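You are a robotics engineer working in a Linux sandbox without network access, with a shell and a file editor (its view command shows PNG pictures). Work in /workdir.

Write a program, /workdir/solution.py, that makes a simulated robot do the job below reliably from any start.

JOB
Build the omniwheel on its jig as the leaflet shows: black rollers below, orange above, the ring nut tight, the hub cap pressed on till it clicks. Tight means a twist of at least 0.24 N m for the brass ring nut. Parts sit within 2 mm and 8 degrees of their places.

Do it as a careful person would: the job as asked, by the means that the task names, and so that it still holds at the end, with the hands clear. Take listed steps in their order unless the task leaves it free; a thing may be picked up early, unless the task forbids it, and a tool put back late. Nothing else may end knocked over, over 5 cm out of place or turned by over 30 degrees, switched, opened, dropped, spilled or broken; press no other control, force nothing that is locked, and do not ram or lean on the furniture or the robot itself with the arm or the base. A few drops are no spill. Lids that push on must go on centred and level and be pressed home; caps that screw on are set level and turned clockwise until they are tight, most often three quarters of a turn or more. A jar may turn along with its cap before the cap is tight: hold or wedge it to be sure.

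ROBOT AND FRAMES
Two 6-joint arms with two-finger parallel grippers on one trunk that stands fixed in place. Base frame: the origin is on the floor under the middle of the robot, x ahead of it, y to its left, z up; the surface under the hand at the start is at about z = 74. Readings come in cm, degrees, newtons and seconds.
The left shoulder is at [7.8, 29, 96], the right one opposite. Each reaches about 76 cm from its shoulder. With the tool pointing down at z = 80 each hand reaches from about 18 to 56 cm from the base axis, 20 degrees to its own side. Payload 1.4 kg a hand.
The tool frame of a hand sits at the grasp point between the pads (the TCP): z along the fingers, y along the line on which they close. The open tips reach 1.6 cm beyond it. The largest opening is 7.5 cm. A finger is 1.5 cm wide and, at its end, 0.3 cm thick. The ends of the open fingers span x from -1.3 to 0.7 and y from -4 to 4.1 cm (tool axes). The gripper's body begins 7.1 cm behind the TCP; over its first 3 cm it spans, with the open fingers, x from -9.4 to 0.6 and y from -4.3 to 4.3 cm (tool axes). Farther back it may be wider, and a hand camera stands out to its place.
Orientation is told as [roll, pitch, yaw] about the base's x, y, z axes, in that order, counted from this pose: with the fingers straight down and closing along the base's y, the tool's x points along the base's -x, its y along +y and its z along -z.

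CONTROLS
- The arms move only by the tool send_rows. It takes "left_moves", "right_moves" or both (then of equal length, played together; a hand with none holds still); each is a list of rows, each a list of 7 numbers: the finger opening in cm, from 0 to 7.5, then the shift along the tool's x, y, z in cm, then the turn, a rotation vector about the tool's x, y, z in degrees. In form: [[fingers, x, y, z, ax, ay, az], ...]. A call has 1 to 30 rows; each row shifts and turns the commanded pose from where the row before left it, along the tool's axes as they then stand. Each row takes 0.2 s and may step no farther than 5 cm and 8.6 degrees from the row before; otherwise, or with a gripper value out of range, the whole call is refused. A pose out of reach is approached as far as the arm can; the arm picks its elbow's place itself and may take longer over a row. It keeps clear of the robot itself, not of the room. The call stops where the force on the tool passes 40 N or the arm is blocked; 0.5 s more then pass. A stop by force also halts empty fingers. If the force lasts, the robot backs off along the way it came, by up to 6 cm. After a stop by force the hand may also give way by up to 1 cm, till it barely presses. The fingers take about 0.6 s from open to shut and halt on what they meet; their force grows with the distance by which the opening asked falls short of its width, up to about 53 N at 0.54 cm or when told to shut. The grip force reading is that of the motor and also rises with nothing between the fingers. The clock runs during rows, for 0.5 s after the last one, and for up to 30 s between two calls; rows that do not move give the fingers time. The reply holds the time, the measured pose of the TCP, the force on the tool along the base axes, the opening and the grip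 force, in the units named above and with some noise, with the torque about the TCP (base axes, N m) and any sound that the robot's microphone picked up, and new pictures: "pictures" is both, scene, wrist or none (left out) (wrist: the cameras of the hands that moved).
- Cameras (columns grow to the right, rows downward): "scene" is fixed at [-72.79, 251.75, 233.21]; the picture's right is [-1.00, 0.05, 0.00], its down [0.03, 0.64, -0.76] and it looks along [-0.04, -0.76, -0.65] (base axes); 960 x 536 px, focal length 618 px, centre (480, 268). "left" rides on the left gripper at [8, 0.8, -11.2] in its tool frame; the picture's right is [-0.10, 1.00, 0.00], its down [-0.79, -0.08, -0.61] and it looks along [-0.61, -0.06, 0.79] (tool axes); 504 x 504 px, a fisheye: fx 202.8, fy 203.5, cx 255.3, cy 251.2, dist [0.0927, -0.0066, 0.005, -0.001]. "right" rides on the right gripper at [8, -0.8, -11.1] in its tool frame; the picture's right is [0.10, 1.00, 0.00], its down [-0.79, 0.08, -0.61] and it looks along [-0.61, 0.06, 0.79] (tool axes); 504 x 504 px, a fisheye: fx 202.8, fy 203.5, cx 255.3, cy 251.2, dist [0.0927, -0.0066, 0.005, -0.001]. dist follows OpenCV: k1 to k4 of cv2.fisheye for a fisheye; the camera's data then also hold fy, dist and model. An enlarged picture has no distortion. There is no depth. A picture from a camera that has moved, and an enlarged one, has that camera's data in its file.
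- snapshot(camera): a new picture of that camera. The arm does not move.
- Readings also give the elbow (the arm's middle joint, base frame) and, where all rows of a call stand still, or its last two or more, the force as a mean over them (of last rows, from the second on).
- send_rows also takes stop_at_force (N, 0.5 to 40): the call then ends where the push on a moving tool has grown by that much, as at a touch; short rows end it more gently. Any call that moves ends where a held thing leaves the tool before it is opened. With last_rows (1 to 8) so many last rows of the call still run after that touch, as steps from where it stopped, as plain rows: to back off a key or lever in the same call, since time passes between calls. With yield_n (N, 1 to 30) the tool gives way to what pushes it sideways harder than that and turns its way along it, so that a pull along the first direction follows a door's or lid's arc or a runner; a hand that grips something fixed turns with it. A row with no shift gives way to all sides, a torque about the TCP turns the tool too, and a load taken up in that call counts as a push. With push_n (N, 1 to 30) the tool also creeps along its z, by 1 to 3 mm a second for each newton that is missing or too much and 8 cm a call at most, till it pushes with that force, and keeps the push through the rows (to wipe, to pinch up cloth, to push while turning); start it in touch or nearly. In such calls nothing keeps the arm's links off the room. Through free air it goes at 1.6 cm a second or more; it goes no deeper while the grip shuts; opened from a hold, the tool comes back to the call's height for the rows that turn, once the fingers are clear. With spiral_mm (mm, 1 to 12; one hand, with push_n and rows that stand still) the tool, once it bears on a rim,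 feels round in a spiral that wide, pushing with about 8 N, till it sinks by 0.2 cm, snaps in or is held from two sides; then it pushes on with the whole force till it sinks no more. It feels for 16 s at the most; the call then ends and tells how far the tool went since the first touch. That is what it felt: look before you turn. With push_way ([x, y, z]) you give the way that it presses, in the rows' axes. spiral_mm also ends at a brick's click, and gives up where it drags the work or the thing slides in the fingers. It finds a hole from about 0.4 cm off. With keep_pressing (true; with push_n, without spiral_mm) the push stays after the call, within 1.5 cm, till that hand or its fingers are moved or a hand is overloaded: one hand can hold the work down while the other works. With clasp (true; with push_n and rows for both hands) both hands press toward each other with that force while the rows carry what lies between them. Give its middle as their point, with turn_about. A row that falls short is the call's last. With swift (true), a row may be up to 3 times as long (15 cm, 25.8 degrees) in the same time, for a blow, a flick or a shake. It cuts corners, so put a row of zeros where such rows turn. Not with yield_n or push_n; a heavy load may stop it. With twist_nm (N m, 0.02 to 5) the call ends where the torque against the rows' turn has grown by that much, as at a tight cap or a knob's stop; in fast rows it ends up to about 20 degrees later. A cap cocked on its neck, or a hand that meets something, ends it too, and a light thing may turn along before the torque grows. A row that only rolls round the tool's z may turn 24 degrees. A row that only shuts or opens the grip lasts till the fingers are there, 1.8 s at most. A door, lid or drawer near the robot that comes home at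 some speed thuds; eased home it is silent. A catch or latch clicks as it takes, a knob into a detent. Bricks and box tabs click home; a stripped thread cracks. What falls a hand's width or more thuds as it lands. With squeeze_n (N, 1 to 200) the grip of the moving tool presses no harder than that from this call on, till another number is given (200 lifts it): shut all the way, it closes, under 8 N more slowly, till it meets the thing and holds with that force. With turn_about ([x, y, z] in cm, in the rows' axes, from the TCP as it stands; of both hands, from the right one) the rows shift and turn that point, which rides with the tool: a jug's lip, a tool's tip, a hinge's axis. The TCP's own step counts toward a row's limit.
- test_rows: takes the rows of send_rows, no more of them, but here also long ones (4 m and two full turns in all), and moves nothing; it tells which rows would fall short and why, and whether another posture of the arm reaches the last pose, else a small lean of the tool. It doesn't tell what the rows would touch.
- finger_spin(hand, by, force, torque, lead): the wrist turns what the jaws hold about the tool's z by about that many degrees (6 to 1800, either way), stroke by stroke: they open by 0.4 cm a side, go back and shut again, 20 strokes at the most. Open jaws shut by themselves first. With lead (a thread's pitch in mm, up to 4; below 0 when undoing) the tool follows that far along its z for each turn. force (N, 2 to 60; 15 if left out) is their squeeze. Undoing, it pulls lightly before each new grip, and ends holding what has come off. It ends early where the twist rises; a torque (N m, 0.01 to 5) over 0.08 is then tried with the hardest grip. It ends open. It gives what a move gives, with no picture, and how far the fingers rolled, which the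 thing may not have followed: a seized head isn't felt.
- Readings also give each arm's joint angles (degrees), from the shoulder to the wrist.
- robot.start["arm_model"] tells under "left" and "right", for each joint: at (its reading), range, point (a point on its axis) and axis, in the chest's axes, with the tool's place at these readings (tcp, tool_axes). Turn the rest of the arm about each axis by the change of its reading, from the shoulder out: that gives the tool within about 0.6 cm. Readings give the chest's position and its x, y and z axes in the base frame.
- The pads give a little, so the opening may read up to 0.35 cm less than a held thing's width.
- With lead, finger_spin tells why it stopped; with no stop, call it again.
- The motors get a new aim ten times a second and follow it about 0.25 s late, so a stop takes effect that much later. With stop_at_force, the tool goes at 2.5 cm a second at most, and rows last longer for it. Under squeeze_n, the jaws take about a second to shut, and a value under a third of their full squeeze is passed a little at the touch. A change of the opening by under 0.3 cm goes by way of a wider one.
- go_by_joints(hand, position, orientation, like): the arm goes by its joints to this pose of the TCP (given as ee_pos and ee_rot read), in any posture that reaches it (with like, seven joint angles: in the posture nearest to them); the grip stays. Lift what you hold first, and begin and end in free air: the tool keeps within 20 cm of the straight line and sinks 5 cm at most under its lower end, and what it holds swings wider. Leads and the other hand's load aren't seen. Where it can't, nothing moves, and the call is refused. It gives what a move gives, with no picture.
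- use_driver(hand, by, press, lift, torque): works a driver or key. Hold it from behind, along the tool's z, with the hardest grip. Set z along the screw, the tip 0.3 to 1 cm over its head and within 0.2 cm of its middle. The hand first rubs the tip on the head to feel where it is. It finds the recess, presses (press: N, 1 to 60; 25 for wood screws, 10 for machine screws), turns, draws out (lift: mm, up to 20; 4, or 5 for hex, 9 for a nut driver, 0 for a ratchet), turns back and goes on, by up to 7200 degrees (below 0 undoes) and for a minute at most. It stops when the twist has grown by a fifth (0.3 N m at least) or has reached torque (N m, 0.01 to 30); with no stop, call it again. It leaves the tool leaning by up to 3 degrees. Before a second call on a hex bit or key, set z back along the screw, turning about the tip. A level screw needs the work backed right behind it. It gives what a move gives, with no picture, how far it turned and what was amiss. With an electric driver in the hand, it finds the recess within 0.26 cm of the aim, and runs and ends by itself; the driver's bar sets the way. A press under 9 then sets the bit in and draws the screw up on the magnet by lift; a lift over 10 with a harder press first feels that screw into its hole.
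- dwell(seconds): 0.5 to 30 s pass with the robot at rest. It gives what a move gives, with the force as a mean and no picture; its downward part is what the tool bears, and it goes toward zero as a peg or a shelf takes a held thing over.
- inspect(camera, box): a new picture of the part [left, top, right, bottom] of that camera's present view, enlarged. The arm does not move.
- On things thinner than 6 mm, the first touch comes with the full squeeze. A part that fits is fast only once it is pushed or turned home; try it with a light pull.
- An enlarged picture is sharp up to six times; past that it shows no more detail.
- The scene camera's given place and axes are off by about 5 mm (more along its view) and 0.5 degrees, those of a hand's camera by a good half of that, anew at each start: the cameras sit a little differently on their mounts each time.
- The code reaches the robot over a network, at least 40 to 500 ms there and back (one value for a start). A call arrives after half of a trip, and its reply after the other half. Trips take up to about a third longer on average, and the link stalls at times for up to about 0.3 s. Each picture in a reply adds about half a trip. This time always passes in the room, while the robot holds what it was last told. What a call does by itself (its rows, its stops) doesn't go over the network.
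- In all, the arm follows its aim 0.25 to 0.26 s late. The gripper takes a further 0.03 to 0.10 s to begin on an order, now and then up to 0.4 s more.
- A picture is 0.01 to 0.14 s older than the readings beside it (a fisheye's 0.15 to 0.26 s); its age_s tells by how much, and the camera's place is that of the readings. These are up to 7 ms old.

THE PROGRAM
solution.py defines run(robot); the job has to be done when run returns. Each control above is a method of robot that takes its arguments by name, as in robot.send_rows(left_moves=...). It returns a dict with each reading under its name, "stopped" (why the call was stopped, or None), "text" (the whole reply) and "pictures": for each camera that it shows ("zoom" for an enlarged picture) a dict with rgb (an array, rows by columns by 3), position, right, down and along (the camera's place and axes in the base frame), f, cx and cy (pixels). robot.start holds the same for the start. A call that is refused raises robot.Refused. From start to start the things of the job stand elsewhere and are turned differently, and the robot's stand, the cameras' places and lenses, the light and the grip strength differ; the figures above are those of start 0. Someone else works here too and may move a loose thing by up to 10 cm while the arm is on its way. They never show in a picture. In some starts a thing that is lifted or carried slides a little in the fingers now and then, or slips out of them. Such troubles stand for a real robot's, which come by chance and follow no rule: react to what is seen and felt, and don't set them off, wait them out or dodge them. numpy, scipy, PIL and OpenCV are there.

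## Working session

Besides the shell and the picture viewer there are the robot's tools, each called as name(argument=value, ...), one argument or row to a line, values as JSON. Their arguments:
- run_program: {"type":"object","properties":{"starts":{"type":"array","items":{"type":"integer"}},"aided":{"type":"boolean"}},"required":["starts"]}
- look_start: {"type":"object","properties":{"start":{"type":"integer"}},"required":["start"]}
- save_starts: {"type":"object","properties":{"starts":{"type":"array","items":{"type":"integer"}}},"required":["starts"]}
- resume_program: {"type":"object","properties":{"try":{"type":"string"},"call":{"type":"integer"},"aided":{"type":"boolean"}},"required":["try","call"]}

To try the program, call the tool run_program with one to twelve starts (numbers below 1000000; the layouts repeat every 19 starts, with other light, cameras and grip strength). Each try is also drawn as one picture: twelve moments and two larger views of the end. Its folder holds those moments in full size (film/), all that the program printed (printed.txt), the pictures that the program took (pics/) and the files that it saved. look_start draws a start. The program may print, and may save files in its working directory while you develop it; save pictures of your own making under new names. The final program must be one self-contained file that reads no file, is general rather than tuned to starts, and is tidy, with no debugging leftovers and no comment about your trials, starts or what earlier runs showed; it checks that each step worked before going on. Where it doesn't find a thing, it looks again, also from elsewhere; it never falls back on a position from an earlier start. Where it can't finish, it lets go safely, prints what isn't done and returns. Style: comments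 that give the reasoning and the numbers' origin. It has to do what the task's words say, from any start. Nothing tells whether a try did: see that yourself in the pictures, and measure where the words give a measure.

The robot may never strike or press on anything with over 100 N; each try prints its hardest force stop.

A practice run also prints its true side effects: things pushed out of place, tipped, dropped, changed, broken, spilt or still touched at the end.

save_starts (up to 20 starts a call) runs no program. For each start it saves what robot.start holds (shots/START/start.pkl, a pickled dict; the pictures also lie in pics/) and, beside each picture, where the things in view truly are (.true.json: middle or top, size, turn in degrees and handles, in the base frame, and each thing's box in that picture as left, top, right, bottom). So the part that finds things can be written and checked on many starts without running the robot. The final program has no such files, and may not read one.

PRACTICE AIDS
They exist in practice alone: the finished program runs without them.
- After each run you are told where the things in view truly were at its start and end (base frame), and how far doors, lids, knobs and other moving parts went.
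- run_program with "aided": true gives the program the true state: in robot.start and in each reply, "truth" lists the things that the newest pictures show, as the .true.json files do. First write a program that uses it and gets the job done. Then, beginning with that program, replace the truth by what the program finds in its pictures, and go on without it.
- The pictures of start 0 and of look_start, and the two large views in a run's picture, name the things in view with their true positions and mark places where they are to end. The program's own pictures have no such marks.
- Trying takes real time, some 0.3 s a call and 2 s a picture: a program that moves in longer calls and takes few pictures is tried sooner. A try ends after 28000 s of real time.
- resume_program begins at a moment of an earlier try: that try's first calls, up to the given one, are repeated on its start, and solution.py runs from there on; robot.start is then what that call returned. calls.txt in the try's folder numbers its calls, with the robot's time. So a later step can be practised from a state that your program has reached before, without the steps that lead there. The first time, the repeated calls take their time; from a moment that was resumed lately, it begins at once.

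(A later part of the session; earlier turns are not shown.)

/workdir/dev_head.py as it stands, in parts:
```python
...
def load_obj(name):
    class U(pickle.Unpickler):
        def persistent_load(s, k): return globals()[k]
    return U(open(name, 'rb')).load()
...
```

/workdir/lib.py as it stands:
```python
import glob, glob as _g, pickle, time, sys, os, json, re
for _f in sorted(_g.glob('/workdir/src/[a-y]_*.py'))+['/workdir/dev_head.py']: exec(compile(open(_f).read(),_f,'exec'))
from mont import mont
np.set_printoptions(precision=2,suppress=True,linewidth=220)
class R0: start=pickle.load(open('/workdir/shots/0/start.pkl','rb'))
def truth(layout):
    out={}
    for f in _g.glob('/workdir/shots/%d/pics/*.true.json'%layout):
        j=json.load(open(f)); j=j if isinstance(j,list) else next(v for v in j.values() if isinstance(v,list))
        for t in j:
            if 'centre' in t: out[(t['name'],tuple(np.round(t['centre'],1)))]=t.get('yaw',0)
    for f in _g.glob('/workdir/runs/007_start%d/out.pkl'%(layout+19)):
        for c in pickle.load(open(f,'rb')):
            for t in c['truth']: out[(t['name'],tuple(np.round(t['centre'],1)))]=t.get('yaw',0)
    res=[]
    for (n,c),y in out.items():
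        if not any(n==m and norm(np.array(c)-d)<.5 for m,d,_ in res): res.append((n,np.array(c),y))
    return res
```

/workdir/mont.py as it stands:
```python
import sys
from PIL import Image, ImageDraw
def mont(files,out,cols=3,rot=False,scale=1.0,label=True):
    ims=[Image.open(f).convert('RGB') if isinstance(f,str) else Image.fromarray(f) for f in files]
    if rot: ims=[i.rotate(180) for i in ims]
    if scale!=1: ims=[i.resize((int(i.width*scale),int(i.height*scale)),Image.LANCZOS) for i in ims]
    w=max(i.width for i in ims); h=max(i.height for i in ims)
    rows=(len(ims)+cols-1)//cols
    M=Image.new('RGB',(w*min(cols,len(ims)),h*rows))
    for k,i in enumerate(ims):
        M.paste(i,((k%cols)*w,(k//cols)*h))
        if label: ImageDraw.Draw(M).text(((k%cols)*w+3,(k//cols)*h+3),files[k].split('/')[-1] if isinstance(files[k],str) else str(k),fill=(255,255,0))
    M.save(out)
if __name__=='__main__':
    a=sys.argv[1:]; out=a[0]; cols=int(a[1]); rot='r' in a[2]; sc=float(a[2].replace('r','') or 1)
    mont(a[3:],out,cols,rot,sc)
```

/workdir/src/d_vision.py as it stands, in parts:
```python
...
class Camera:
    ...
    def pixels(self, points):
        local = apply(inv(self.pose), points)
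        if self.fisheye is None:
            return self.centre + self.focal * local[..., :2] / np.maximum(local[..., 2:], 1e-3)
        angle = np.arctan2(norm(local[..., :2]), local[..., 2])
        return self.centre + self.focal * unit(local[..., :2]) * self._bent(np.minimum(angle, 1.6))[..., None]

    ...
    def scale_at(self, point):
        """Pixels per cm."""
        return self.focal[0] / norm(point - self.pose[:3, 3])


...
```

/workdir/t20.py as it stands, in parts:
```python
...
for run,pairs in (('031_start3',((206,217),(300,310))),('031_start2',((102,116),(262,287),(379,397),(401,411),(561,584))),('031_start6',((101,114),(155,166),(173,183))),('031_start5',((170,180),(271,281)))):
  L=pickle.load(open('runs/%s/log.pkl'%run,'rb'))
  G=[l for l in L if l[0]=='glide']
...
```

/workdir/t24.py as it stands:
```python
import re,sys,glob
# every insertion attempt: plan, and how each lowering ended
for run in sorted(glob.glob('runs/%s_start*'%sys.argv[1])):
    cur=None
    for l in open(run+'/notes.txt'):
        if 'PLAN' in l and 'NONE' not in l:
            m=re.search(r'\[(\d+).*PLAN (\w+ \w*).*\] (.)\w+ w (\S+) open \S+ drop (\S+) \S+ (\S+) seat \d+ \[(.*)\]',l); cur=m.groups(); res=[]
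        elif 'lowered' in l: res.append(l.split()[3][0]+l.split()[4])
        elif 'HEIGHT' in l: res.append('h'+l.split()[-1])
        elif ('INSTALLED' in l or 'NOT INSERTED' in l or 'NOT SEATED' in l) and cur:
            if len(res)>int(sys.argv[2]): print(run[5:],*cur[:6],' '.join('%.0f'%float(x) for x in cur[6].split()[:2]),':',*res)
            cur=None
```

run_program(
  starts=[7,11,14,18,13,0,42,46],
  aided=true,
)

```text
start 7: the program ran to its end; ended at 1465 s after 819 calls; force stops 0; side effects: none; picture: runs/037_start7/film.png
truly, at the start (base frame, cm): wheel hub middle [38.5, 22.1, 78.2], turned 79.0 degrees; grey lower disc middle [74.8, 28.8, 74.6], turned 168.0 degrees; white middle disc middle [61.5, 16.5, 75.1], turned -90.0 degrees; blue top disc middle [65.9, -9.1, 75.3], turned 103.0 degrees; black barrel roller middle [55.9, 25.8, 75.0], turned 136.0 degrees; black barrel roller middle [63.0, 1.3, 75.0], turned -29.0 degrees; black barrel roller middle [36.7, 29.5, 75.0], turned 41.0 degrees; black barrel roller middle [61.5, 27.3, 75.0], turned 161.0 degrees; black barrel roller middle [63.8, 5.9, 75.0], turned 16.0 degrees; black barrel roller middle [41.1, -4.4, 75.0], turned 1.0 degrees; orange barrel roller middle [51.4, -34.7, 75.0], turned 163.0 degrees; orange barrel roller middle [33.7, -8.2, 75.0], turned 161.0 degrees; orange barrel roller middle [53.1, 12.0, 75.0], turned -26.0 degrees; orange barrel roller middle [43.7, 13.0, 75.0], turned -174.0 degrees; orange barrel roller middle [36.8, 9.8, 75.0], turned 136.0 degrees; orange barrel roller middle [56.9, -20.7, 75.0], turned 44.0 degrees
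truly, at the end (base frame, cm): wheel hub middle [48.0, 5.0, 80.6], turned 88.0 degrees; grey lower disc middle [48.0, 5.0, 77.7], turned -153.0 degrees; white middle disc middle [48.0, 5.0, 79.5], turned -94.0 degrees; blue top disc middle [48.0, 5.0, 81.8], turned 146.0 degrees; black barrel roller middle [44.5, 3.2, 78.2], turned 116.0 degrees; black barrel roller middle [51.6, 6.7, 78.2], turned -63.0 degrees; black barrel roller middle [44.7, 7.2, 78.2], turned -123.0 degrees; black barrel roller middle [51.3, 2.8, 78.2], turned -124.0 degrees; black barrel roller middle [48.3, 8.9, 78.2], turned -4.0 degrees; black barrel roller middle [47.8, 1.0, 78.2], turned -4.0 degrees; orange barrel roller middle [49.7, 1.4, 80.4], turned -155.0 degrees; orange barrel roller middle [45.8, 1.7, 80.4], turned 145.0 degrees; orange barrel roller middle [52.0, 4.7, 80.4], turned -94.0 degrees; orange barrel roller middle [46.3, 8.6, 80.4], turned -154.0 degrees; orange barrel roller middle [44.0, 5.3, 80.4], turned 85.0 degrees; orange barrel roller middle [50.2, 8.3, 80.4], turned 145.0 degrees
The omniwheel is built: all parts sit, the ring nut is tight and the hub cap is on.

start 11: the program ran to its end; ended at 1399 s after 746 calls; force stops 0; side effects: none; picture: runs/037_start11/film.png
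truly, at the start (base frame, cm): wheel hub middle [39.2, 18.3, 78.2], turned 170.0 degrees; grey lower disc middle [64.6, 34.4, 74.6], turned -86.0 degrees; white middle disc middle [60.3, 19.3, 75.1], turned -86.0 degrees; blue top disc middle [58.7, -3.7, 75.3], turned -179.0 degrees; black barrel roller middle [55.7, 37.8, 75.0], turned -110.0 degrees; black barrel roller middle [70.1, 11.4, 75.0], turned -47.0 degrees; black barrel roller middle [47.0, 14.0, 75.8], turned 28.0 degrees; black barrel roller middle [39.0, 41.5, 75.0], turned 88.0 degrees; black barrel roller middle [56.0, 31.2, 75.0], turned -139.0 degrees; black barrel roller middle [64.5, 9.0, 75.0], turned -100.0 degrees; orange barrel roller middle [68.7, -3.0, 75.0], turned 41.0 degrees; orange barrel roller middle [37.7, -10.6, 75.0], turned 159.0 degrees; orange barrel roller middle [62.0, -27.8, 75.0], turned 173.0 degrees; orange barrel roller middle [55.4, -21.9, 75.0], turned 102.0 degrees; orange barrel roller middle [58.3, 8.9, 75.0], turned -133.0 degrees; orange barrel roller middle [60.1, -12.9, 75.0], turned -90.0 degrees
truly, at the end (base frame, cm): wheel hub middle [48.0, 10.0, 80.6], turned -152.0 degrees; grey lower disc middle [48.0, 10.0, 77.7], turned -92.0 degrees; white middle disc middle [48.0, 10.0, 79.5], turned -92.0 degrees; blue top disc middle [48.0, 10.0, 81.8], turned -152.0 degrees; black barrel roller middle [47.9, 6.0, 78.2], turned 178.0 degrees; black barrel roller middle [44.5, 8.1, 78.2], turned 118.0 degrees; black barrel roller middle [44.7, 12.1, 78.2], turned -122.0 degrees; black barrel roller middle [48.2, 14.0, 78.2], turned 178.0 degrees; orange barrel roller middle [50.0, 13.4, 80.4], turned -32.0 degrees; orange barrel roller middle [44.0,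 10.1, 80.4], turned -92.0 degrees; orange barrel roller middle [49.9, 6.5, 80.4], turned -152.0 degrees; orange barrel roller middle [45.9, 6.6, 80.4], turned 148.0 degrees; orange barrel roller middle [52.0, 9.8, 80.4], turned -92.0 degrees; orange barrel roller middle [46.1, 13.5, 80.4], turned 28.0 degrees; brass ring nut middle [48.0, 10.0, 83.5], turned 117.0 degrees; red hub cap middle [48.0, 10.0, 84.9], turned 112.0 degrees
The omniwheel is built: all parts sit, the ring nut is tight and the hub cap is on.

start 14: the program ran to its end; ended at 1408 s after 789 calls; force stops 0; side effects: none; picture: runs/037_start14/film.png
truly, at the start (base frame, cm): wheel hub middle [62.7, -23.7, 78.2], turned -18.0 degrees; grey lower disc middle [65.0, 39.6, 74.6], turned 107.0 degrees; white middle disc middle [65.3, 14.1, 75.1], turned -76.0 degrees; blue top disc middle [63.1, -1.8, 75.3], turned -28.0 degrees; black barrel roller middle [47.6, 39.7, 75.0], turned -43.0 degrees; black barrel roller middle [45.1, 31.9, 75.4], turned -73.0 degrees; black barrel roller middle [39.0, 10.8, 75.0], turned 172.0 degrees; black barrel roller middle [55.2, 18.9, 75.0], turned -138.0 degrees; black barrel roller middle [39.3, 19.8, 75.0], turned -55.0 degrees; black barrel roller middle [33.2, 18.0, 75.0], turned -140.0 degrees; orange barrel roller middle [53.2, 2.6, 75.0], turned -14.0 degrees; orange barrel roller middle [34.1, -18.6, 75.0], turned 49.0 degrees; orange barrel roller middle [57.3, -12.1, 75.0], turned -85.0 degrees; orange barrel roller middle [32.9, 11.2, 75.0], turned -115.0 degrees; orange barrel roller middle [33.2, -10.5, 75.0], turned -17.0 degrees; orange barrel roller middle [53.0, -22.4, 75.0], turned 160.0 degrees
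truly, at the end (base frame, cm): wheel hub middle [48.0, 10.0, 80.6], turned 28.0 degrees; grey lower disc middle [48.0, 10.0, 77.7], turned 87.0 degrees; white middle disc middle [48.0, 10.0, 79.5], turned -93.0 degrees; blue top disc middle [48.0, 10.0, 81.8], turned -33.0 degrees; black barrel roller middle [47.8, 6.0, 78.2], turned 177.0 degrees; black barrel roller middle [51.3, 7.8, 78.2], turned -123.0 degrees; black barrel roller middle [44.4, 8.2, 78.2], turned -63.0 degrees; orange barrel roller middle [52.0, 9.8, 80.4], turned -92.0 degrees; orange barrel roller middle [49.8, 6.4, 80.4], turned 28.0 degrees; orange barrel roller middle [50.2, 13.4, 80.3], turned -33.0 degrees; orange barrel roller middle [44.0, 10.2, 80.3], turned -93.0 degrees; orange barrel roller middle [45.8, 6.7, 80.4], turned -33.0 degrees; orange barrel roller middle [46.1, 13.5, 80.3], turned -153.0 degrees; brass ring nut middle [48.0, 10.0, 83.5], turned -128.0 degrees; red hub cap middle [48.0, 10.0, 84.9], turned 110.0 degrees; orange ball middle [49.0, 44.0, 76.5], turned -91.0 degrees
The omniwheel is built: all parts sit, the ring nut is tight and the hub cap is on.

start 18: the program ran to its end; ended at 1269 s after 716 calls; force stops 0; side effects: none; picture: runs/037_start18/film.png
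truly, at the start (base frame, cm): wheel hub middle [59.3, -19.1, 78.2], turned 114.0 degrees; grey lower disc middle [72.6, 29.8, 74.6], turned -130.0 degrees; white middle disc middle [67.2, 13.3, 75.1], turned -70.0 degrees; blue top disc middle [64.6, -8.0, 75.3], turned 85.0 degrees; black barrel roller middle [48.3, 24.0, 75.4], turned 82.0 degrees; black barrel roller middle [37.9, -1.4, 75.0], turned -159.0 degrees; black barrel roller middle [53.0, 7.7, 75.0], turned 47.0 degrees; black barrel roller middle [29.9, 3.9, 75.0], turned -45.0 degrees; black barrel roller middle [56.6, 2.4, 75.0], turned -142.0 degrees; black barrel roller middle [38.8, 13.0, 75.0], turned -78.0 degrees; orange barrel roller middle [67.1, -31.2, 75.0], turned 164.0 degrees; orange barrel roller middle [46.8, -9.7, 75.0], turned 155.0 degrees; orange barrel roller middle [35.3, -9.4, 75.0], turned 82.0 degrees; orange barrel roller middle [70.3, -16.8, 75.0], turned -49.0 degrees; orange barrel roller middle [39.8, 4.9, 75.0], turned -69.0 degrees; orange barrel roller middle [39.6, -31.8, 75.0], turned -48.0 degrees
truly, at the end (base frame, cm): wheel hub middle [48.0, 0.0, 80.6], turned 148.0 degrees; grey lower disc middle [48.0, 0.0, 77.7], turned 146.0 degrees; white middle disc middle [48.0, 0.0, 79.5], turned -93.0 degrees; blue top disc middle [48.0, 0.0, 81.8], turned 87.0 degrees; black barrel roller middle [47.7, -4.0, 78.2], turned 176.0 degrees; black barrel roller middle [44.4, -1.8, 78.2], turned -65.0 degrees; black barrel roller middle [51.6, 1.8, 78.2], turned -65.0 degrees; black barrel roller middle [44.7, 2.2, 78.2], turned -124.0 degrees; orange barrel roller middle [46.2, 3.6, 80.4], turned -154.0 degrees; orange barrel roller middle [50.2, 3.3, 80.4],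 turned 147.0 degrees; orange barrel roller middle [45.8, -3.3, 80.4], turned -33.0 degrees; orange barrel roller middle [52.0, -0.3, 80.4], turned -93.0 degrees; orange barrel roller middle [44.0, 0.3, 80.4], turned -94.0 degrees; orange barrel roller middle [49.7, -3.6, 80.4], turned 26.0 degrees; brass ring nut middle [48.0, 0.0, 83.5], turned -81.0 degrees; red hub cap middle [48.0, 0.0, 84.9], turned 41.0 degrees
The omniwheel is built: all parts sit, the ring nut is tight and the hub cap is on.

start 13: the program ran to its end; ended at 1410 s after 719 calls; force stops 0; side effects: none; picture: runs/037_start13/film.png
truly, at the start (base frame, cm): wheel hub middle [36.8, 13.4, 78.2], turned -46.0 degrees; grey lower disc middle [61.7, 38.0, 74.6], turned -160.0 degrees; white middle disc middle [59.5, 16.0, 75.1], turned 5.0 degrees; blue top disc middle [60.4, -3.3, 75.3], turned -81.0 degrees; black barrel roller middle [30.1, 15.2, 75.0], turned 131.0 degrees; black barrel roller middle [40.0, 22.3, 75.0], turned 101.0 degrees; black barrel roller middle [44.4, 19.6, 75.0], turned -86.0 degrees; black barrel roller middle [38.6, 27.7, 75.0], turned 27.0 degrees; black barrel roller middle [39.1, -2.0, 75.0], turned 83.0 degrees; black barrel roller middle [80.6, 30.2, 75.0], turned 126.0 degrees; orange barrel roller middle [69.3, 7.4, 75.0], turned -131.0 degrees; orange barrel roller middle [41.4, 5.9, 75.0], turned -80.0 degrees; orange barrel roller middle [70.7, -0.7, 75.0], turned 117.0 degrees; orange barrel roller middle [47.9, -14.1, 76.0], turned -44.0 degrees; orange barrel roller middle [39.3, -19.8, 75.0], turned -78.0 degrees; orange barrel roller middle [38.2, -7.6, 75.0], turned -67.0 degrees
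truly, at the end (base frame, cm): grey lower disc middle [48.0, 10.0, 77.7], turned -151.0 degrees; white middle disc middle [48.0, 10.0, 79.5], turned -32.0 degrees; blue top disc middle [48.0, 10.0, 81.8], turned -32.0 degrees; black barrel roller middle [44.5, 8.1, 78.2], turned 119.0 degrees; black barrel roller middle [47.9, 6.0, 78.2], turned -1.0 degrees; black barrel roller middle [44.6, 12.1, 78.2], turned 59.0 degrees; black barrel roller middle [51.4, 7.9, 78.2], turned -121.0 degrees; orange barrel roller middle [52.0, 9.9, 80.4], turned -92.0 degrees; orange barrel roller middle [44.0, 10.1, 80.4], turned -92.0 degrees; orange barrel roller middle [49.8, 6.5, 80.4], turned -152.0 degrees; orange barrel roller middle [50.1, 13.4, 80.4], turned -32.0 degrees; orange barrel roller middle [45.9, 6.6, 80.4], turned 148.0 degrees; orange barrel roller middle [46.1, 13.5, 80.4], turned 28.0 degrees; brass ring nut middle [48.0, 10.0, 83.5], turned -34.0 degrees; red hub cap middle [48.0, 10.0, 84.9], turned -94.0 degrees; orange ball middle [49.0, 44.0, 76.5], turned -90.0 degrees
The omniwheel is built: all parts sit, the ring nut is tight and the hub cap is on.

start 0: the program ran to its end; ended at 1533 s after 820 calls; force stops 0; side effects: none; picture: runs/037_start0/film.png
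truly, at the start (base frame, cm): wheel hub middle [60.4, 8.2, 78.2], turned -154.0 degrees; grey lower disc middle [74.6, 32.0, 74.6], turned -1.0 degrees; white middle disc middle [60.3, 24.7, 75.1], turned 103.0 degrees; blue top disc middle [60.0, -1.3, 75.3], turned -87.0 degrees; black barrel roller middle [35.8, 6.2, 75.0], turned 169.0 degrees; black barrel roller middle [59.1, 36.0, 75.0], turned -117.0 degrees; black barrel roller middle [52.9, 11.5, 75.8], turned -1.0 degrees; black barrel roller middle [58.8, 15.4, 75.0], turned 119.0 degrees; black barrel roller middle [57.5, 41.9, 75.0], turned -35.0 degrees; orange barrel roller middle [70.1, -1.9, 75.0], turned -172.0 degrees; orange barrel roller middle [51.3, -28.9, 75.0], turned 74.0 degrees; orange barrel roller middle [57.0, -17.2, 75.0], turned -19.0 degrees; orange barrel roller middle [33.8, -14.8, 75.0], turned -138.0 degrees; orange barrel roller middle [59.0, -27.6, 75.0], turned 57.0 degrees; orange barrel roller middle [38.8, 10.9, 75.0], turned -120.0 degrees; brass ring nut middle [50.1, -19.3, 74.4], turned -64.0 degrees
truly, at the end (base frame, cm): wheel hub middle [48.0, 10.0, 80.6], turned -151.0 degrees; grey lower disc middle [48.0, 10.0, 77.7], turned -31.0 degrees; white middle disc middle [48.0, 10.0, 79.5], turned 88.0 degrees; blue top disc middle [48.0, 10.0, 81.8], turned -91.0 degrees; black barrel roller middle [44.6, 12.0, 78.2], turned -122.0 degrees; black barrel roller middle [47.9, 6.0, 78.2], turned 179.0 degrees; black barrel roller middle [44.5, 8.0, 78.2], turned -61.0 degrees; black barrel roller middle [51.4, 7.9, 78.2], turned 59.0 degrees; black barrel roller middle [48.1, 13.9, 78.2], turned -2.0 degrees; orange barrel roller middle [52.0, 9.9, 80.4],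 turned -92.0 degrees; orange barrel roller middle [49.9, 6.5, 80.4], turned 28.0 degrees; orange barrel roller middle [46.1, 13.5, 80.4], turned 28.0 degrees; orange barrel roller middle [45.9, 6.5, 80.4], turned 149.0 degrees; orange barrel roller middle [50.1, 13.4, 80.4], turned 148.0 degrees; orange barrel roller middle [44.0, 10.0, 80.4], turned -92.0 degrees; brass ring nut middle [48.0, 10.0, 83.5], turned -63.0 degrees
The omniwheel is built: all parts sit, the ring nut is tight and the hub cap is on.

start 42: the program ran to its end; ended at 1579 s after 871 calls; force stops 0; side effects: none; picture: runs/037_start42/film.png
truly, at the start (base frame, cm): wheel hub middle [63.7, -18.9, 78.2], turned -167.0 degrees; grey lower disc middle [69.9, 31.8, 74.6], turned -137.0 degrees; white middle disc middle [62.9, 14.6, 75.1], turned -83.0 degrees; blue top disc middle [64.3, -4.7, 75.3], turned -98.0 degrees; black barrel roller middle [37.0, 24.1, 75.0], turned 28.0 degrees; black barrel roller middle [56.1, 4.2, 75.0], turned -118.0 degrees; black barrel roller middle [36.8, 7.9, 75.0], turned -77.0 degrees; black barrel roller middle [45.1, 20.0, 75.4], turned -83.0 degrees; black barrel roller middle [39.1, 14.3, 75.0], turned -56.0 degrees; black barrel roller middle [39.3, -1.9, 75.0], turned 83.0 degrees; orange barrel roller middle [33.0, -4.4, 75.0], turned -1.0 degrees; orange barrel roller middle [57.6, -26.7, 75.0], turned 15.0 degrees; orange barrel roller middle [32.0, -22.8, 75.0], turned 126.0 degrees; orange barrel roller middle [44.7, -3.3, 75.8], turned 61.0 degrees; orange barrel roller middle [53.2, -32.0, 75.0], turned -17.0 degrees; orange barrel roller middle [39.9, -8.8, 75.0], turned -31.0 degrees
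truly, at the end (base frame, cm): grey lower disc middle [48.0, 0.0, 77.7], turned 148.0 degrees; white middle disc middle [48.0, 0.0, 79.5], turned -92.0 degrees; blue top disc middle [48.0, 0.0, 81.8], turned -92.0 degrees; black barrel roller middle [51.4, -2.2, 78.2], turned -122.0 degrees; black barrel roller middle [44.6, 2.0, 78.2], turned -122.0 degrees; black barrel roller middle [47.8, -4.0, 78.2], turned 178.0 degrees; black barrel roller middle [44.5, -1.9, 78.2], turned 118.0 degrees; orange barrel roller middle [45.9, -3.4, 80.4], turned -32.0 degrees; orange barrel roller middle [52.0, -0.2, 80.4], turned 88.0 degrees; orange barrel roller middle [49.8, -3.5, 80.4], turned -152.0 degrees; orange barrel roller middle [44.0, 0.1, 80.4], turned -92.0 degrees; orange barrel roller middle [50.1, 3.4, 80.4], turned -32.0 degrees; orange barrel roller middle [46.1, 3.5, 80.4], turned 28.0 degrees; brass ring nut middle [48.0, 0.0, 83.5], turned 167.0 degrees; red hub cap middle [48.0, 0.0, 84.9], turned -162.0 degrees; orange ball middle [49.0, 34.0, 76.5], turned -90.0 degrees
The omniwheel is built: all parts sit, the ring nut is tight and the hub cap is on.

start 46: the program ran to its end; ended at 1375 s after 739 calls; force stops 0; side effects: none; picture: runs/037_start46/film.png
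truly, at the start (base frame, cm): wheel hub middle [57.1, 8.7, 78.2], turned -46.0 degrees; grey lower disc middle [67.4, 36.3, 74.6], turned 2.0 degrees; white middle disc middle [67.5, 13.3, 75.1], turned -102.0 degrees; blue top disc middle [64.2, -2.4, 75.3], turned 145.0 degrees; black barrel roller middle [38.2, 17.9, 75.0], turned -59.0 degrees; black barrel roller middle [41.7, 37.7, 75.0], turned -11.0 degrees; black barrel roller middle [53.8, -4.6, 75.0], turned -29.0 degrees; black barrel roller middle [47.2, 9.6, 75.8], turned 82.0 degrees; black barrel roller middle [31.5, 28.8, 75.0], turned 53.0 degrees; black barrel roller middle [37.8, 3.6, 75.0], turned 95.0 degrees; orange barrel roller middle [43.5, -3.3, 75.0], turned -131.0 degrees; orange barrel roller middle [57.7, -36.9, 75.0], turned -95.0 degrees; orange barrel roller middle [35.3, -5.9, 75.0], turned 18.0 degrees; orange barrel roller middle [33.6, -18.3, 75.0], turned 158.0 degrees; orange barrel roller middle [30.3, 7.5, 75.0], turned 39.0 degrees; orange barrel roller middle [34.8, -24.1, 75.0], turned -83.0 degrees
truly, at the end (base frame, cm): grey lower disc middle [48.0, 5.0, 77.7], turned -33.0 degrees; white middle disc middle [48.0, 5.0, 79.5], turned -93.0 degrees; blue top disc middle [48.0, 5.0, 81.8], turned 147.0 degrees; black barrel roller middle [47.9, 1.0, 78.2], turned -2.0 degrees; black barrel roller middle [51.3, 2.8, 78.2], turned 57.0 degrees; black barrel roller middle [44.5, 3.2, 78.2], turned 117.0 degrees; orange barrel roller middle [49.7, 1.4, 80.3], turned -152.0 degrees; orange barrel roller middle [52.0, 4.7, 80.3], turned 87.0 degrees; orange barrel roller middle [45.9, 1.6, 80.4], turned -33.0 degrees; orange barrel roller middle [50.2, 8.3, 80.3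], turned 147.0 degrees; orange barrel roller middle [44.0, 5.2, 80.4], turned -93.0 degrees; orange barrel roller middle [46.1, 8.5, 80.4], turned 27.0 degrees; brass ring nut middle [48.0, 5.0, 83.5], turned 164.0 degrees; red hub cap middle [48.0, 5.0, 84.9], turned -81.0 degrees; orange ball middle [49.0, 39.0, 76.5], turned -90.0 degrees; tape measure middle [57.0, -45.0, 77.3], turned -60.0 degrees
The omniwheel is built: all parts sit, the ring nut is tight and the hub cap is on.
```

```bash
cd /workdir; cp -r src old/src_037; for s in 7 11 14 18 13 0 42 46; do echo "== $s"; grep -E '!|SOUND|NOT |REACH|STOP' runs/037_start$s/notes.txt | cut -c1-110; python - <<EOF
import pickle
L=pickle.load(open('runs/037_start$s/log.pkl','rb'))
last={}
for l in L:
    if l[0]=='call':
        for t in l[4].get('truth',[]):
            if 'nut' in t['name'] or 'cap' in t['name']: last[t['name']]=(l[1],t.get('centre'),t.get('tilt'))
print(last)
EOF
grep "push 3 " runs/037_start$s/notes.txt | tail -1 | cut -c1-90; done; python t24.py 037 4
```

```text
== 7
[78 101] !survey lacks
[128 193]    STOPPED stopped in row 6 (left hand): the held thing left the tool; the commanded pose is now the
[128 193] !SLIPPED [ 40.11 -10.48  78.9 ] 1.28
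[196 288] !survey lacks
[391 634] !lineup none
[667 1124] !stroke left 12.0 224.0
[755 1369]    STOPPED stopped in row 6 (left hand): the torque grew by the amount asked; the commanded pose is
[811 1449]    SOUND heard snap
{'brass ring nut': (797, [48.0, 5.0, 83.5], 0), 'red hub cap': (797, [48.2, 4.9, 86.4], 1)}
[779 1394]     push 3 F [ 6.1 -4.7  4.8] T [0.05 0.07 0.58] yaw 138.74 lag [ 0.37 -0.22  1
== 11
[78 102] !survey lacks
[146 223] !nopick
[428 744] !nopick
[445 775]    STOPPED stopped in row 5 (right hand): the held thing left the tool; the commanded pose is now th
[445 775] !SLIPPED [48.1  13.24 82.37] 1.57
[503 876] REACH orange roller [67.87 -1.79 75.12] axis 69.24 ('left', np.float64(63.0), 2.0)
[600 1060] !stroke left 6.0 224.0
[691 1304]    STOPPED stopped in row 3 (left hand): the torque grew by the amount asked; the commanded pose is
[712 1331] REACH hub cap [68.07  5.9  74.59] axis 20.12 ('left', np.float64(50.99999999999997), 2.0)
[737 1383]    STOPPED stopped in row 4 (left hand): the arm was blocked; the commanded pose is now the measure
[737 1383]    SOUND heard snap
{}
[703 1317]     push 3 F [-1.   0.1  4.2] T [ 0.   -0.02  0.56] yaw 165.44 lag [ 0.36 -0.16
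== 14
[82 109] !survey lacks
[296 487] !nopick
[581 978]    STOPPED stopped in row 7 (right hand): the held thing left the tool; the commanded pose is now th
[581 978] !SLIPPED [ 56.31 -21.81  79.18] 1.31
[617 1034] !stroke left 0.0 232.0
[701 1284]    STOPPED stopped in row 17 (left hand): the torque grew by the amount asked; the commanded pose i
[781 1392]    SOUND heard snap
{'brass ring nut': (789, [48.0, 10.0, 83.5], 0), 'red hub cap': (789, [48.0, 10.0, 84.9], 0)}
[747 1333]     push 3 F [-4.7  2.4  0.8] T [-0.04 -0.11  0.52] yaw 106.64 lag [ 0.2  -0.15
== 18
[77 93] !survey lacks
[427 707] !lineup none
[503 835] REACH ring nut [ 58.75 -29.38  74.21] axis -0.37 ('right', np.float64(45.0), 2.0)
[533 890] !stroke right 18.0 152.0
[673 1199]    STOPPED stopped in row 5 (right hand): the torque grew by the amount asked; the commanded pose i
[708 1254]    SOUND heard snap
{'brass ring nut': (716, [48.0, 0.0, 83.5], 0), 'red hub cap': (716, [48.0, 0.0, 84.9], 0)}
[682 1209]     push 3 F [2.5 0.7 2.9] T [-0.05  0.05  0.5 ] yaw -157.24 lag [ 0.46  0.41  
== 13
[75 102] !survey lacks
[247 410] REACH black roller [81.2  29.69 75.14] axis -55.75 ('left', np.float64(68.99999999999999), 1.1)
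[255 429] REACH black roller [80.77 29.55 75.29] axis -62.46 ('left', np.float64(68.99999999999999), 1.5)
[266 452] REACH black roller [79.52 29.09 75.23] axis -71.09 ('left', np.float64(65.99999999999999), 2.0)
[304 531] !lineup none
[358 625] !lineup none
[584 1073] !stroke left 0.0 232.0
[662 1310]    STOPPED stopped in row 10 (left hand): the torque grew by the amount asked; the commanded pose i
[711 1393]    SOUND heard snap
{'brass ring nut': (719, [48.0, 10.0, 83.5], 0)}
[677 1330]     push 3 F [-6.3  2.4  1.5] T [-0.05 -0.16  0.5 ] yaw 160.54 lag [ 0.25 -0.54
== 0
[74 94] !survey lacks
[623 1096] !stroke left 6.0 224.0
[702 1331]    STOPPED stopped in row 25 (left hand): the torque grew by the amount asked; the commanded pose i
[765 1437]    STOPPED stopped in row 3 (right hand): the arm was blocked; the commanded pose is now the measur
[782 1462] !NOT INSERTED
[812 1516]    SOUND heard snap
{'brass ring nut': (229, [50.1, -19.3, 74.4], 0), 'red hub cap': (32, [32.3, -4.6, 74.6], 0)}
[723 1360]     push 3 F [ 0.4 -1.   2.8] T [0.01 0.   0.5 ] yaw 163.4 lag [ 0.36 -0.43  0.
== 42
[76 97] !survey lacks
[125 187] !nopick
[255 412] !lineup none
[496 856] !nopick
[544 946] !doubt orange roller 5 0.58 0.64 [ 0.37 -0.31 -0.43  0.07 -2.14  1.55]
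[544 946] !right_wheel
[604 1056] !stroke left 24.0 160.0
[735 1367]    STOPPED stopped in row 5 (left hand): the torque grew by the amount asked; the commanded pose is
[834 1512] !NOT INSERTED
[863 1562]    SOUND heard snap
{'brass ring nut': (871, [48.0, 0.0, 83.5], 0), 'red hub cap': (867, [48.0, 0.0, 84.9], 0)}
[753 1385]     push 3 F [-4.1  2.3  1.7] T [-0.08  0.01  0.5 ] yaw 109.17 lag [ 0.8  -0.46
== 46
[82 116] !survey lacks
[122 184] !nopick
[560 993] !stroke left 12.0 224.0
[649 1244]    STOPPED stopped in row 6 (left hand): the torque grew by the amount asked; the commanded pose is
[731 1360]    SOUND heard snap
{'brass ring nut': (703, [48.0, 5.0, 83.5], 0)}
[684 1280]     push 3 F [-5.5  3.3  0.3] T [ 0.04 -0.03  0.5 ] yaw 109.35 lag [ 0.59 -0.34
037_start0 306 black roller r 2.0 0.38 p35/r30 4 -2 : F1.05 F0.87 F1.0 T0.37 h0.48
037_start0 526 orange roller l 3.2 0.81 p12/r0 4 0 : T1.11 h1.32 T0.95 hinf T1.26 h1.34 T1.01 h1.06
037_start0 734 hub cap r 2.4 0.4 p35/r0 0 0 : T0.42 h0.53 hinf T0.55 h0.55 hinf
037_start42 231 black roller l 2.0 0.22 p20/r-42 -0 4 : F0.85 T0.27 hinf T0.21 h0.23
037_start42 764 hub cap r 2.4 0.4 p20/r0 0 0 : T0.36 hinf T0.37 hinf T0.34 h0.28 h0.17 T0.56 h0.55 h0.27 T0.39 h0.43 h0.47
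037_start46 695 hub cap r 2.4 0.4 p28/r0 0 0 : T0.53 h0.59 hinf T0.53 h0.42
```

```bash
cd /workdir && awk -F'[][ ]' '$2>=116 && $2<=140' runs/037_start7/notes.txt | cut -c1-150 | grep -v learn; echo; awk -F'[][ ]' '$2>=416 && $2<=452' runs/037_start11/notes.txt | grep -v glide| cut -c1-150; echo;  awk -F'[][ ]' '$2>=570 && $2<=590' runs/037_start14/notes.txt | cut -c1-150
```

```text
[116 167]    fingers 2.6 -> 2.62 0.0
[117 169]     glide [-0.17  0.14  1.28] err [-0.12  0.12  0.02] rot 0.3 F [-0.5 -0.4  0.1] Tz -0.04
[119 173]  refine grey disc left True sup 0.63 moved [-0.02  0.12 -0.   -0.01  0.04  0.05] at [74.24 28.84 74.09]
[119 173] PLAN grey disc [74.24 28.84 74.09] NONE 0.0s
[119 173] PLAN grey disc [74.24 28.84 74.09] left w 2.57 open 4.07 drop 0.0 p48/r0 p48/r0 seat 1 [-15.24 -23.46   0.  ] 0.0s
[121 175]  refine grey disc left True sup 0.66 moved [-0.02  0.15 -0.04  0.03  0.04  0.15] at [74.22 28.99 74.05]
[122 177]     glide [-0.14 -0.02 -1.36] err [0.07 0.01 0.12] rot 0.27 F [ 0.1 -0.6 -0.3] Tz 0.02
[123 180]     glide [-0.07 -0.01 -1.82] err [-0.1   0.13 -0.08] rot 0.2 F [-7.2  1.4  0.5] Tz 0.0
[124 181]     glide [ 0.1  -0.13  0.08] err [-0.1   0.06 -0.08] rot 0.28 F [-7.9 -0.1  1.1] Tz -0.02
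[125 182]     glide [ 0.1  -0.06  0.08] err [0.04 0.05 0.14] rot 0.13 F [-2.4  0.7  1.3] Tz 0.01
[126 184]    fingers 0 -> 2.48 16.0
[128 193]    STOPPED stopped in row 6 (left hand): the held thing left the tool; the commanded pose is now the measured one
[128 193] !SLIPPED [ 40.11 -10.48  78.9 ] 1.28
[129 194]    fingers 3.97 -> 3.96 0.1
[130 196]     glide [-0.57  0.78  0.87] err [ 0.14  0.   -0.12] rot 0.28 F [-1.1  1.3 -1.5] Tz 0.03

[419 724]   work True sup [0.6  0.6  0.54 0.53 0.53] off [-0.41 -0.09 -0.03 -0.04  0.33  0.14]
[419 724]   work True sup [0.51 0.51 0.52 0.52 0.51] off [-0.35  0.11  0.18  0.03  0.48  0.29]
[419 724]   sits orange roller 3 0.62 0.62 [-0.01  0.04  0.01  0.05  0.3   0.54]
[419 724]   sits orange roller 4 0.74 0.75 [ 0.03  0.03  0.03  0.11 -0.42  0.15]
[419 724]   sits orange roller 2 0.64 0.65 [ 0.09  0.04  0.04 -0.05  0.33  0.25]
[419 724] INSTALLED orange roller
[421 730]  refine orange roller right True sup 0.68 moved [-0.27 -0.01 -0.   -0.16 -0.01 -1.09] at [ 59.34 -11.92  75.06]
[421 730] PLAN orange roller [ 59.34 -11.92  75.06] right w 3.2 open 4.7 drop 0.91 p36/r-0 p54/r0 seat 0 [1.78 3.58 6.32] 1.8s
[423 732]  measure orange roller right [ 59.34 -11.92  74.06] [ 58.91 -12.08  75.23] tilt 1.28 sup 0.61 col 0.96
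[423 732]  refine orange roller right True sup 0.61 moved [-0.43 -0.16  0.18 -0.63 -1.04 -0.59] at [ 58.91 -12.08  75.23]
[427 743]    fingers 0 -> 0.0 3.1
[428 744]    fingers 4.7 -> 4.7 0.1
[428 744] !nopick
[430 746]  measure orange roller right [ 58.91 -12.08  74.23] [ 61.56 -12.    75.03] tilt 0.19 sup 0.63 col 0.97
[430 746]  refine orange roller right True sup 0.67 moved [ 2.65  0.08 -0.21  0.54  1.05  2.27] at [ 61.56 -12.    75.03]
[430 746] PLAN orange roller [ 61.56 -12.    75.03] right w 3.2 open 4.7 drop 0.91 p42/r-0 p54/r0 seat 0 [1.78 3.58 6.32] 0.3s
[432 749]  measure orange roller right [ 61.56 -12.    74.03] [ 61.07 -12.15  75.17] tilt 0.79 sup 0.59 col 0.96
[432 749]  refine orange roller right True sup 0.59 moved [-0.49 -0.15  0.14 -0.57 -0.22 -0.77] at [ 61.07 -12.15  75.17]
[436 758]    fingers 0 -> 3.07 16.9
[438 763]   work True sup [0.27 0.48 0.42 0.42 0.46] off [-0.57 -0.08 -0.12 -0.17  0.48  0.34]
[438 763]   held True sup 0.71 off [-0.08 -0.02  0.25 -0.79 -0.24 -1.71] gap 3.07
[438 763]   LINE at [-0.66 -0.43  2.52] [-0.64  1.22  1.1 ] drop 0.86
[441 767]   work True sup [0.46 0.46 0.43 0.47 0.46] off [-0.4  -0.24 -0.13 -0.02  0.55  0.19]
[441 767]   held True sup 0.55 off [-0.01  0.01  0.01  0.68 -0.08  0.72] gap 3.07
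[441 767]   LINE at [ 0.21 -0.03  1.41] [ 0.21 -0.08 -0.61] drop 0.85
[445 775]    STOPPED stopped in row 5 (right hand): the held thing left the tool; the commanded pose is now the measured one
[445 775] !SLIPPED [48.1  13.24 82.37] 1.57
[446 776]    fingers 3.8 -> 3.75 0.1
[452 788]  measure orange roller left [48.93 14.39 79.54] [50.29 13.42 80.1 ] tilt 20.76 sup 0.37 col 0.0
[452 788]  refine orange roller left False sup 0.37 moved [0. 0. 0. 0. 0. 0.] at [48.93 14.39 80.54]

[572 959]   work True sup [0.55 0.55 0.6  0.6  0.58] off [-0.17 -0.06  0.21 -0.26  0.52 -0.06]
[572 959]   work True sup [0.55 0.55 0.6  0.59 0.59] off [-0.11 -0.06  0.23 -0.54  0.32 -0.13]
[572 959]   sits blue disc 0 0.64 0.65 [ 0.02  0.01 -0.06  0.11 -0.73  0.37]
[572 959] INSTALLED blue disc
[574 965]  refine ring nut right True sup 0.56 moved [-0.22  0.1  -0.07  0.17  0.12  0.22] at [ 55.18 -28.73  73.93]
[574 965] PLAN ring nut [ 55.18 -28.73  73.93] right w 3.36 open 4.86 drop 0.85 p42/r0 p42/r0 seat 0 [0.   0.   9.15] 0.4s
[576 968]  refine ring nut right True sup 0.63 moved [ 0.03 -0.03  0.09 -0.15  0.24  0.5 ] at [ 55.21 -28.76  74.02]
[577 970]     glide [ 0.03 -0.11 -1.2 ] err [ 0.11  0.09 -0.19] rot 0.23 F [ 2.5  1.7 -1.6] Tz -0.04
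[578 971]     glide [-0.11 -0.09  0.19] err [ 0.04  0.04 -0.07] rot 0.25 F [0.2 0.8 0. ] Tz 0.01
[579 974]     glide [-0.04 -0.04 -1.63] err [-0.05  0.07 -0.07] rot 0.31 F [-0.4 -0.2 -0.6] Tz 0.0
[580 976]    fingers 0 -> 3.23 17.0
[581 978]    STOPPED stopped in row 7 (right hand): the held thing left the tool; the commanded pose is now the measured one
[581 978] !SLIPPED [ 56.31 -21.81  79.18] 1.31
[582 980]    fingers 4.76 -> 4.7 0.1
[583 982]     glide [-0.84 -0.26  0.96] err [0.09 0.03 0.22] rot 0.22 F [ 0.1  0.3 -0.1] Tz 0.01
[589 987]  measure ring nut right [ 55.  -28.5  74. ] [ 55.05 -28.65  73.98] tilt 0.08 sup 0.63 col 0.95
```

```bash
cd /workdir && awk -F'[][ ]' '$2>=760 && $2<=800' runs/037_start42/notes.txt | grep -v " work"| cut -c1-170 | sed 's/  */ /g'
```

```text
[760 1393] sits ring nut 0 0.65 0.67 [-0.03 -0.02 -0.03 0.68 0.09 0. ]
[760 1393] INSTALLED ring nut
[764 1404] refine hub cap right True sup 0.69 moved [-0.23 -0.03 0.05 0.13 1.26 -0.92] at [ 57.92 -18.63 74.04]
[764 1404] PLAN hub cap [ 57.92 -18.63 74.04] right w 2.4 open 3.9 drop 0.4 p19/r1 p20/r0 seat 0 [ 0. 0. 10.25] 0.1s
[766 1407] refine hub cap right True sup 0.74 moved [-0.03 0.06 -0. 0.29 0.26 -1.74] at [ 57.89 -18.57 74.04]
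[767 1409] glide [-0.11 -0.08 -1.22] err [-0.02 0.07 0.2 ] rot 0.17 F [ 5.4 1. -0.6] Tz -0.05
[768 1410] glide [ 0.02 -0.07 -0.2 ] err [0.04 0.04 0.23] rot 0.15 F [ 6.1 1.2 -1. ] Tz -0.03
[769 1412] glide [-0.04 -0.04 -0.23] err [0.02 0.01 0.11] rot 0.24 F [ 7.6 1.8 -1.2] Tz 0.01
[770 1414] glide [-0.02 -0.01 -1.81] err [-0.08 -0.01 0.06] rot 0.15 F [-0.6 0.7 -0.1] Tz 0.01
[771 1416] fingers 0 -> 2.3 19.1
[773 1420] held True sup 0.71 off [ 0.11 0. 0.17 0.54 0.41 -0.12] gap 2.3
[773 1420] LINE at [ 0.07 -0.16 0.98] [-0.59 1.02 -0.19] drop 0.4
[774 1423] glide [-0.16 0.07 -0.14] err [-0. -0. -0.09] rot 0.14 F [2.4 1.4 0.7] Tz -0.04
[775 1423] held True sup 0.73 off [ 0. 0. -0. -0.33 0.06 0.04] gap 2.3
[775 1423] LINE at [-0.02 -0.06 0.74] [ 0.16 0.34 -0.04] drop 0.4
[776 1426] glide [-0.03 0.06 -0.35] err [ 0.07 -0.09 -0.04] rot 0.21 F [-0.9 -1.1 0. ] Tz 0.04
[776 1426] lowered True 0.36 wiggles 0
[777 1426] held True sup 0.43 off [-0.26 0.02 0.34 0.69 -8.42 -0.1 ] gap 2.3
[777 1426] LINE at [0.37 0.1 0.19] [ 0.52 -8.29 -0.16] drop 0.4
[777 1426] HEIGHT inf
[778 1429] glide [-0.06 0.08 0.43] err [ 0.1 0.04 -0.06] rot 0.14 F [ 0.9 1.3 -1. ] Tz -0.04
[779 1429] held True sup 0.45 off [ 0.02 0.01 -0.04 -0.43 0.02 0.02] gap 2.3
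[779 1429] LINE at [0.41 0.19 0.6 ] [ 1.09 -8.35 -0.13] drop 0.4
[780 1433] glide [ 0.02 -0.15 0.34] err [-0. 0.07 0.01] rot 0.2 F [-0.9 -0.6 0. ] Tz 0.01
[781 1434] glide [ 0. -0.07 -0.46] err [ 0.03 0.05 -0.03] rot 0.32 F [1.9 1.5 1. ] Tz 0.02
[781 1434] lowered True 0.37 wiggles 0
[782 1434] held True sup 0.48 off [ 0.22 -0.03 -0.26 1.69 -0.87 -0.27] gap 2.3
[782 1434] LINE at [-0.21 -0.21 0.6 ] [-1.39 -1.42 -0.16] drop 0.4
[782 1434] HEIGHT inf
[783 1437] glide [-0.05 -0.06 0.52] err [-0.03 0.06 -0.04] rot 0.14 F [8.2 5.6 0.9] Tz 0.05
[784 1437] held True sup 0.45 off [ 0.05 -0.01 -0.07 1.94 0.98 -0.07] gap 2.3
[784 1437] LINE at [-0.34 -0.24 1.03] [-3.53 -0.46 -0.42] drop 0.4
[785 1440] glide [ 0.27 0.24 -0.19] err [0.05 0.05 0.01] rot 0.25 F [2.7 2.1 0.5] Tz 0.05
[786 1441] glide [-0.05 -0.05 -0.01] err [-0.02 0.03 0.02] rot 0.07 F [-3.1 -0.6 -0.8] Tz -0.03
[787 1442] glide [ 0.02 -0.03 -0.47] err [ 0.01 0.01 -0.06] rot 0.19 F [2.7 1.7 0.4] Tz 0.0
[787 1442] lowered True 0.34 wiggles 0
[788 1442] held True sup 0.5 off [-0.01 0. 0. -0.76 -0.26 0.22] gap 2.3
[788 1442] LINE at [-0.01 0.03 0.28] [0.81 0.06 0.04] drop 0.4
[788 1442] HEIGHT 0.28
[789 1446] push 4 F [4.8 4.5 5.1] T [-0.02 0.03 0.02] yaw 127.1 lag [ 0.61 0.5 1.29 1.76 -1.94 0.07] z 86.55 gap 2.28
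[790 1447] push 8 F [ 6.6 3.2 10.6] T [-0.04 0.01 -0.02] yaw 127.03 lag [ 1.29 1.03 2.73 3.64 -4.03 -0.04] z 86.38 gap 2.28
[791 1448] push 12 F [ 4.4 2.7 10.6] T [-0.02 0.05 -0.02] yaw 127.01 lag [ 1.87 1.76 4.18 5.42 -5.94 0.12] z 86.28 gap 2.28
[792 1449] push 15 F [-2.8 -2.3 10.7] T [ 0.01 -0.01 -0.02] yaw 127.05 lag [ 2.33 2.19 5.11 6.73 -7.42 0.17] z 86.08 gap 2.28
[793 1450] push 18 F [-3.9 -2.6 13.2] T [ 0.03 -0.06 0.06] yaw 126.97 lag [ 2.84 2.73 6.13 7.74 -9.24 0.14] z 86.01 gap 2.28
[794 1452] push 1.5 F [-4.3 -3. -1. ] T [-0.01 -0.03 0.03] yaw 127.27 lag [ 0.17 0.1 0.5 0.28 -1.03 0.15] z 86.8 gap 2.28
[795 1452] held True sup 0.53 off [-0.07 0. 0.1 1.55 -0.08 -0.08] gap 2.28
[795 1452] LINE at [0.06 0.03 0.17] [-1.29 -0.46 -0.33] drop 0.4
[795 1452] HEIGHT 0.17
[796 1456] glide [0.02 0.02 0.55] err [-0.01 0.05 -0.32] rot 0.28 F [-0.3 -0.6 -1. ] Tz -0.02
[797 1457] glide [ 0.01 -0.05 0.32] err [0.02 0.08 0.11] rot 0.1 F [2.9 2.3 0.5] Tz 0.03
[798 1457] held True sup 0.42 off [-0.21 0.02 0.29 -3.35 -0.2 0.15] gap 2.28
[798 1457] LINE at [0.32 0.21 0.58] [ 2.53 -0.04 0.01] drop 0.4
[799 1460] glide [-0.25 -0.23 0.28] err [ 0.01 -0.03 0.03] rot 0.2 F [-3.2 -2.7 -1.4] Tz 0.02
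[800 1462] glide [-0.01 0.03 -0.48] err [-0.02 0. 0.16] rot 0.2 F [-3.4 -2.2 -1.8] Tz 0.0
[800 1462] lowered True 0.56 wiggles 0
```

```bash
cd /workdir && cat > t34.py <<'EOF'
from lib import *
run=sys.argv[1]; ims=[]
L=pickle.load(open('runs/%s/log.pkl'%run,'rb'))
for n in map(int,sys.argv[2:]):
    c,view,_=load_obj('runs/%s/h%03d.pkl'%(run,n))
    p=view.pixels(c.held.middle).astype(int); r=int(view.scale_at(c.held.middle)*2.6)
    im=cv2.getRectSubPix(view.rgb,(2*r,2*r),(float(p[0]),float(p[1])))[::-1,::-1]
    im=cv2.resize(im,(330,330),interpolation=cv2.INTER_CUBIC); cv2.putText(im,str(n),(5,20),0,.6,(255,255,0)); ims.append(im)
    print(n,[(t['centre'],t.get('tilt')) for l in L if l[0]=='call' and l[1]==n for t in l[4].get('truth',[]) if 'cap' in t['name']])
while len(ims)%4: ims.append(ims[0]*0)
cv2.imwrite('m.jpg',np.vstack([np.hstack(ims[i:i+4]) for i in range(0,len(ims),4)])[...,::-1])
EOF
python t34.py 037_start42 773 775 777 779 782 788 795 798; grep -E "LINE|held|push|SOUND|HEIGHT" runs/037_start42/notes.txt | awk -F'[][ ]' '$2>=840' | cut -c1-150| sed 's/  */ /g'
```

```text
773 []
775 []
777 []
779 []
782 []
788 []
795 [([48.0, 0.0, 85.2], 8)]
798 []
[852 1544] held True sup 0.77 off [-0.12 0. 0.16 0.35 -2.36 -0.09] gap 2.3
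[852 1544] LINE at [0.28 0.32 1.91] [ 0.07 -2.73 0.46] drop 0.4
[854 1548] held True sup 0.73 off [-0.01 0. 0.01 0.61 -0.14 -0.19] gap 2.3
[854 1548] LINE at [-0.01 0.07 0.92] [-0.68 -0.24 -0.26] drop 0.4
[859 1555] held True sup 0.7 off [-0. -0. 0. -0.22 -0.08 0.02] gap 2.3
[859 1555] LINE at [0.06 0.02 0.64] [ 0.24 -0.4 0.17] drop 0.4
[859 1555] HEIGHT 0.64
[860 1559] push 4 F [-3.4 -2. -0.5] T [ 0. -0.07 0.01] yaw 127.55 lag [ 0.98 0.8 1.24 2.25 -2.66 0.21] z 86.43 gap 2.26
[861 1560] push 8 F [-2.3 -1.9 4.3] T [ 0.11 -0.02 0.02] yaw 127.19 lag [ 2.23 1.94 2.93 4.79 -6.14 0.13] z 86.25 gap 2.26
[862 1561] push 12 F [2.8 2.4 8.9] T [ 0.01 -0.02 -0.02] yaw 127.29 lag [ 3.62 2.87 4.57 7.47 -9.39 0.09] z 86.15 gap 2.26
[863 1562] SOUND heard snap
[863 1562] push 15 F [-2.1 -2.4 10.3] T [ 0.07 -0.07 0.09] yaw 127.27 lag [ 4.6 3.76 5.54 9.52 -11.95 0.19] z 85.93 gap 2.26
[864 1565] push 1.5 F [ 0.4 0.5 -1.2] T [ 0.04 -0.04 0.03] yaw 127.34 lag [ 0.38 0.33 0.01 0.63 -0.98 0.06] z 86.43 gap 2.26
```

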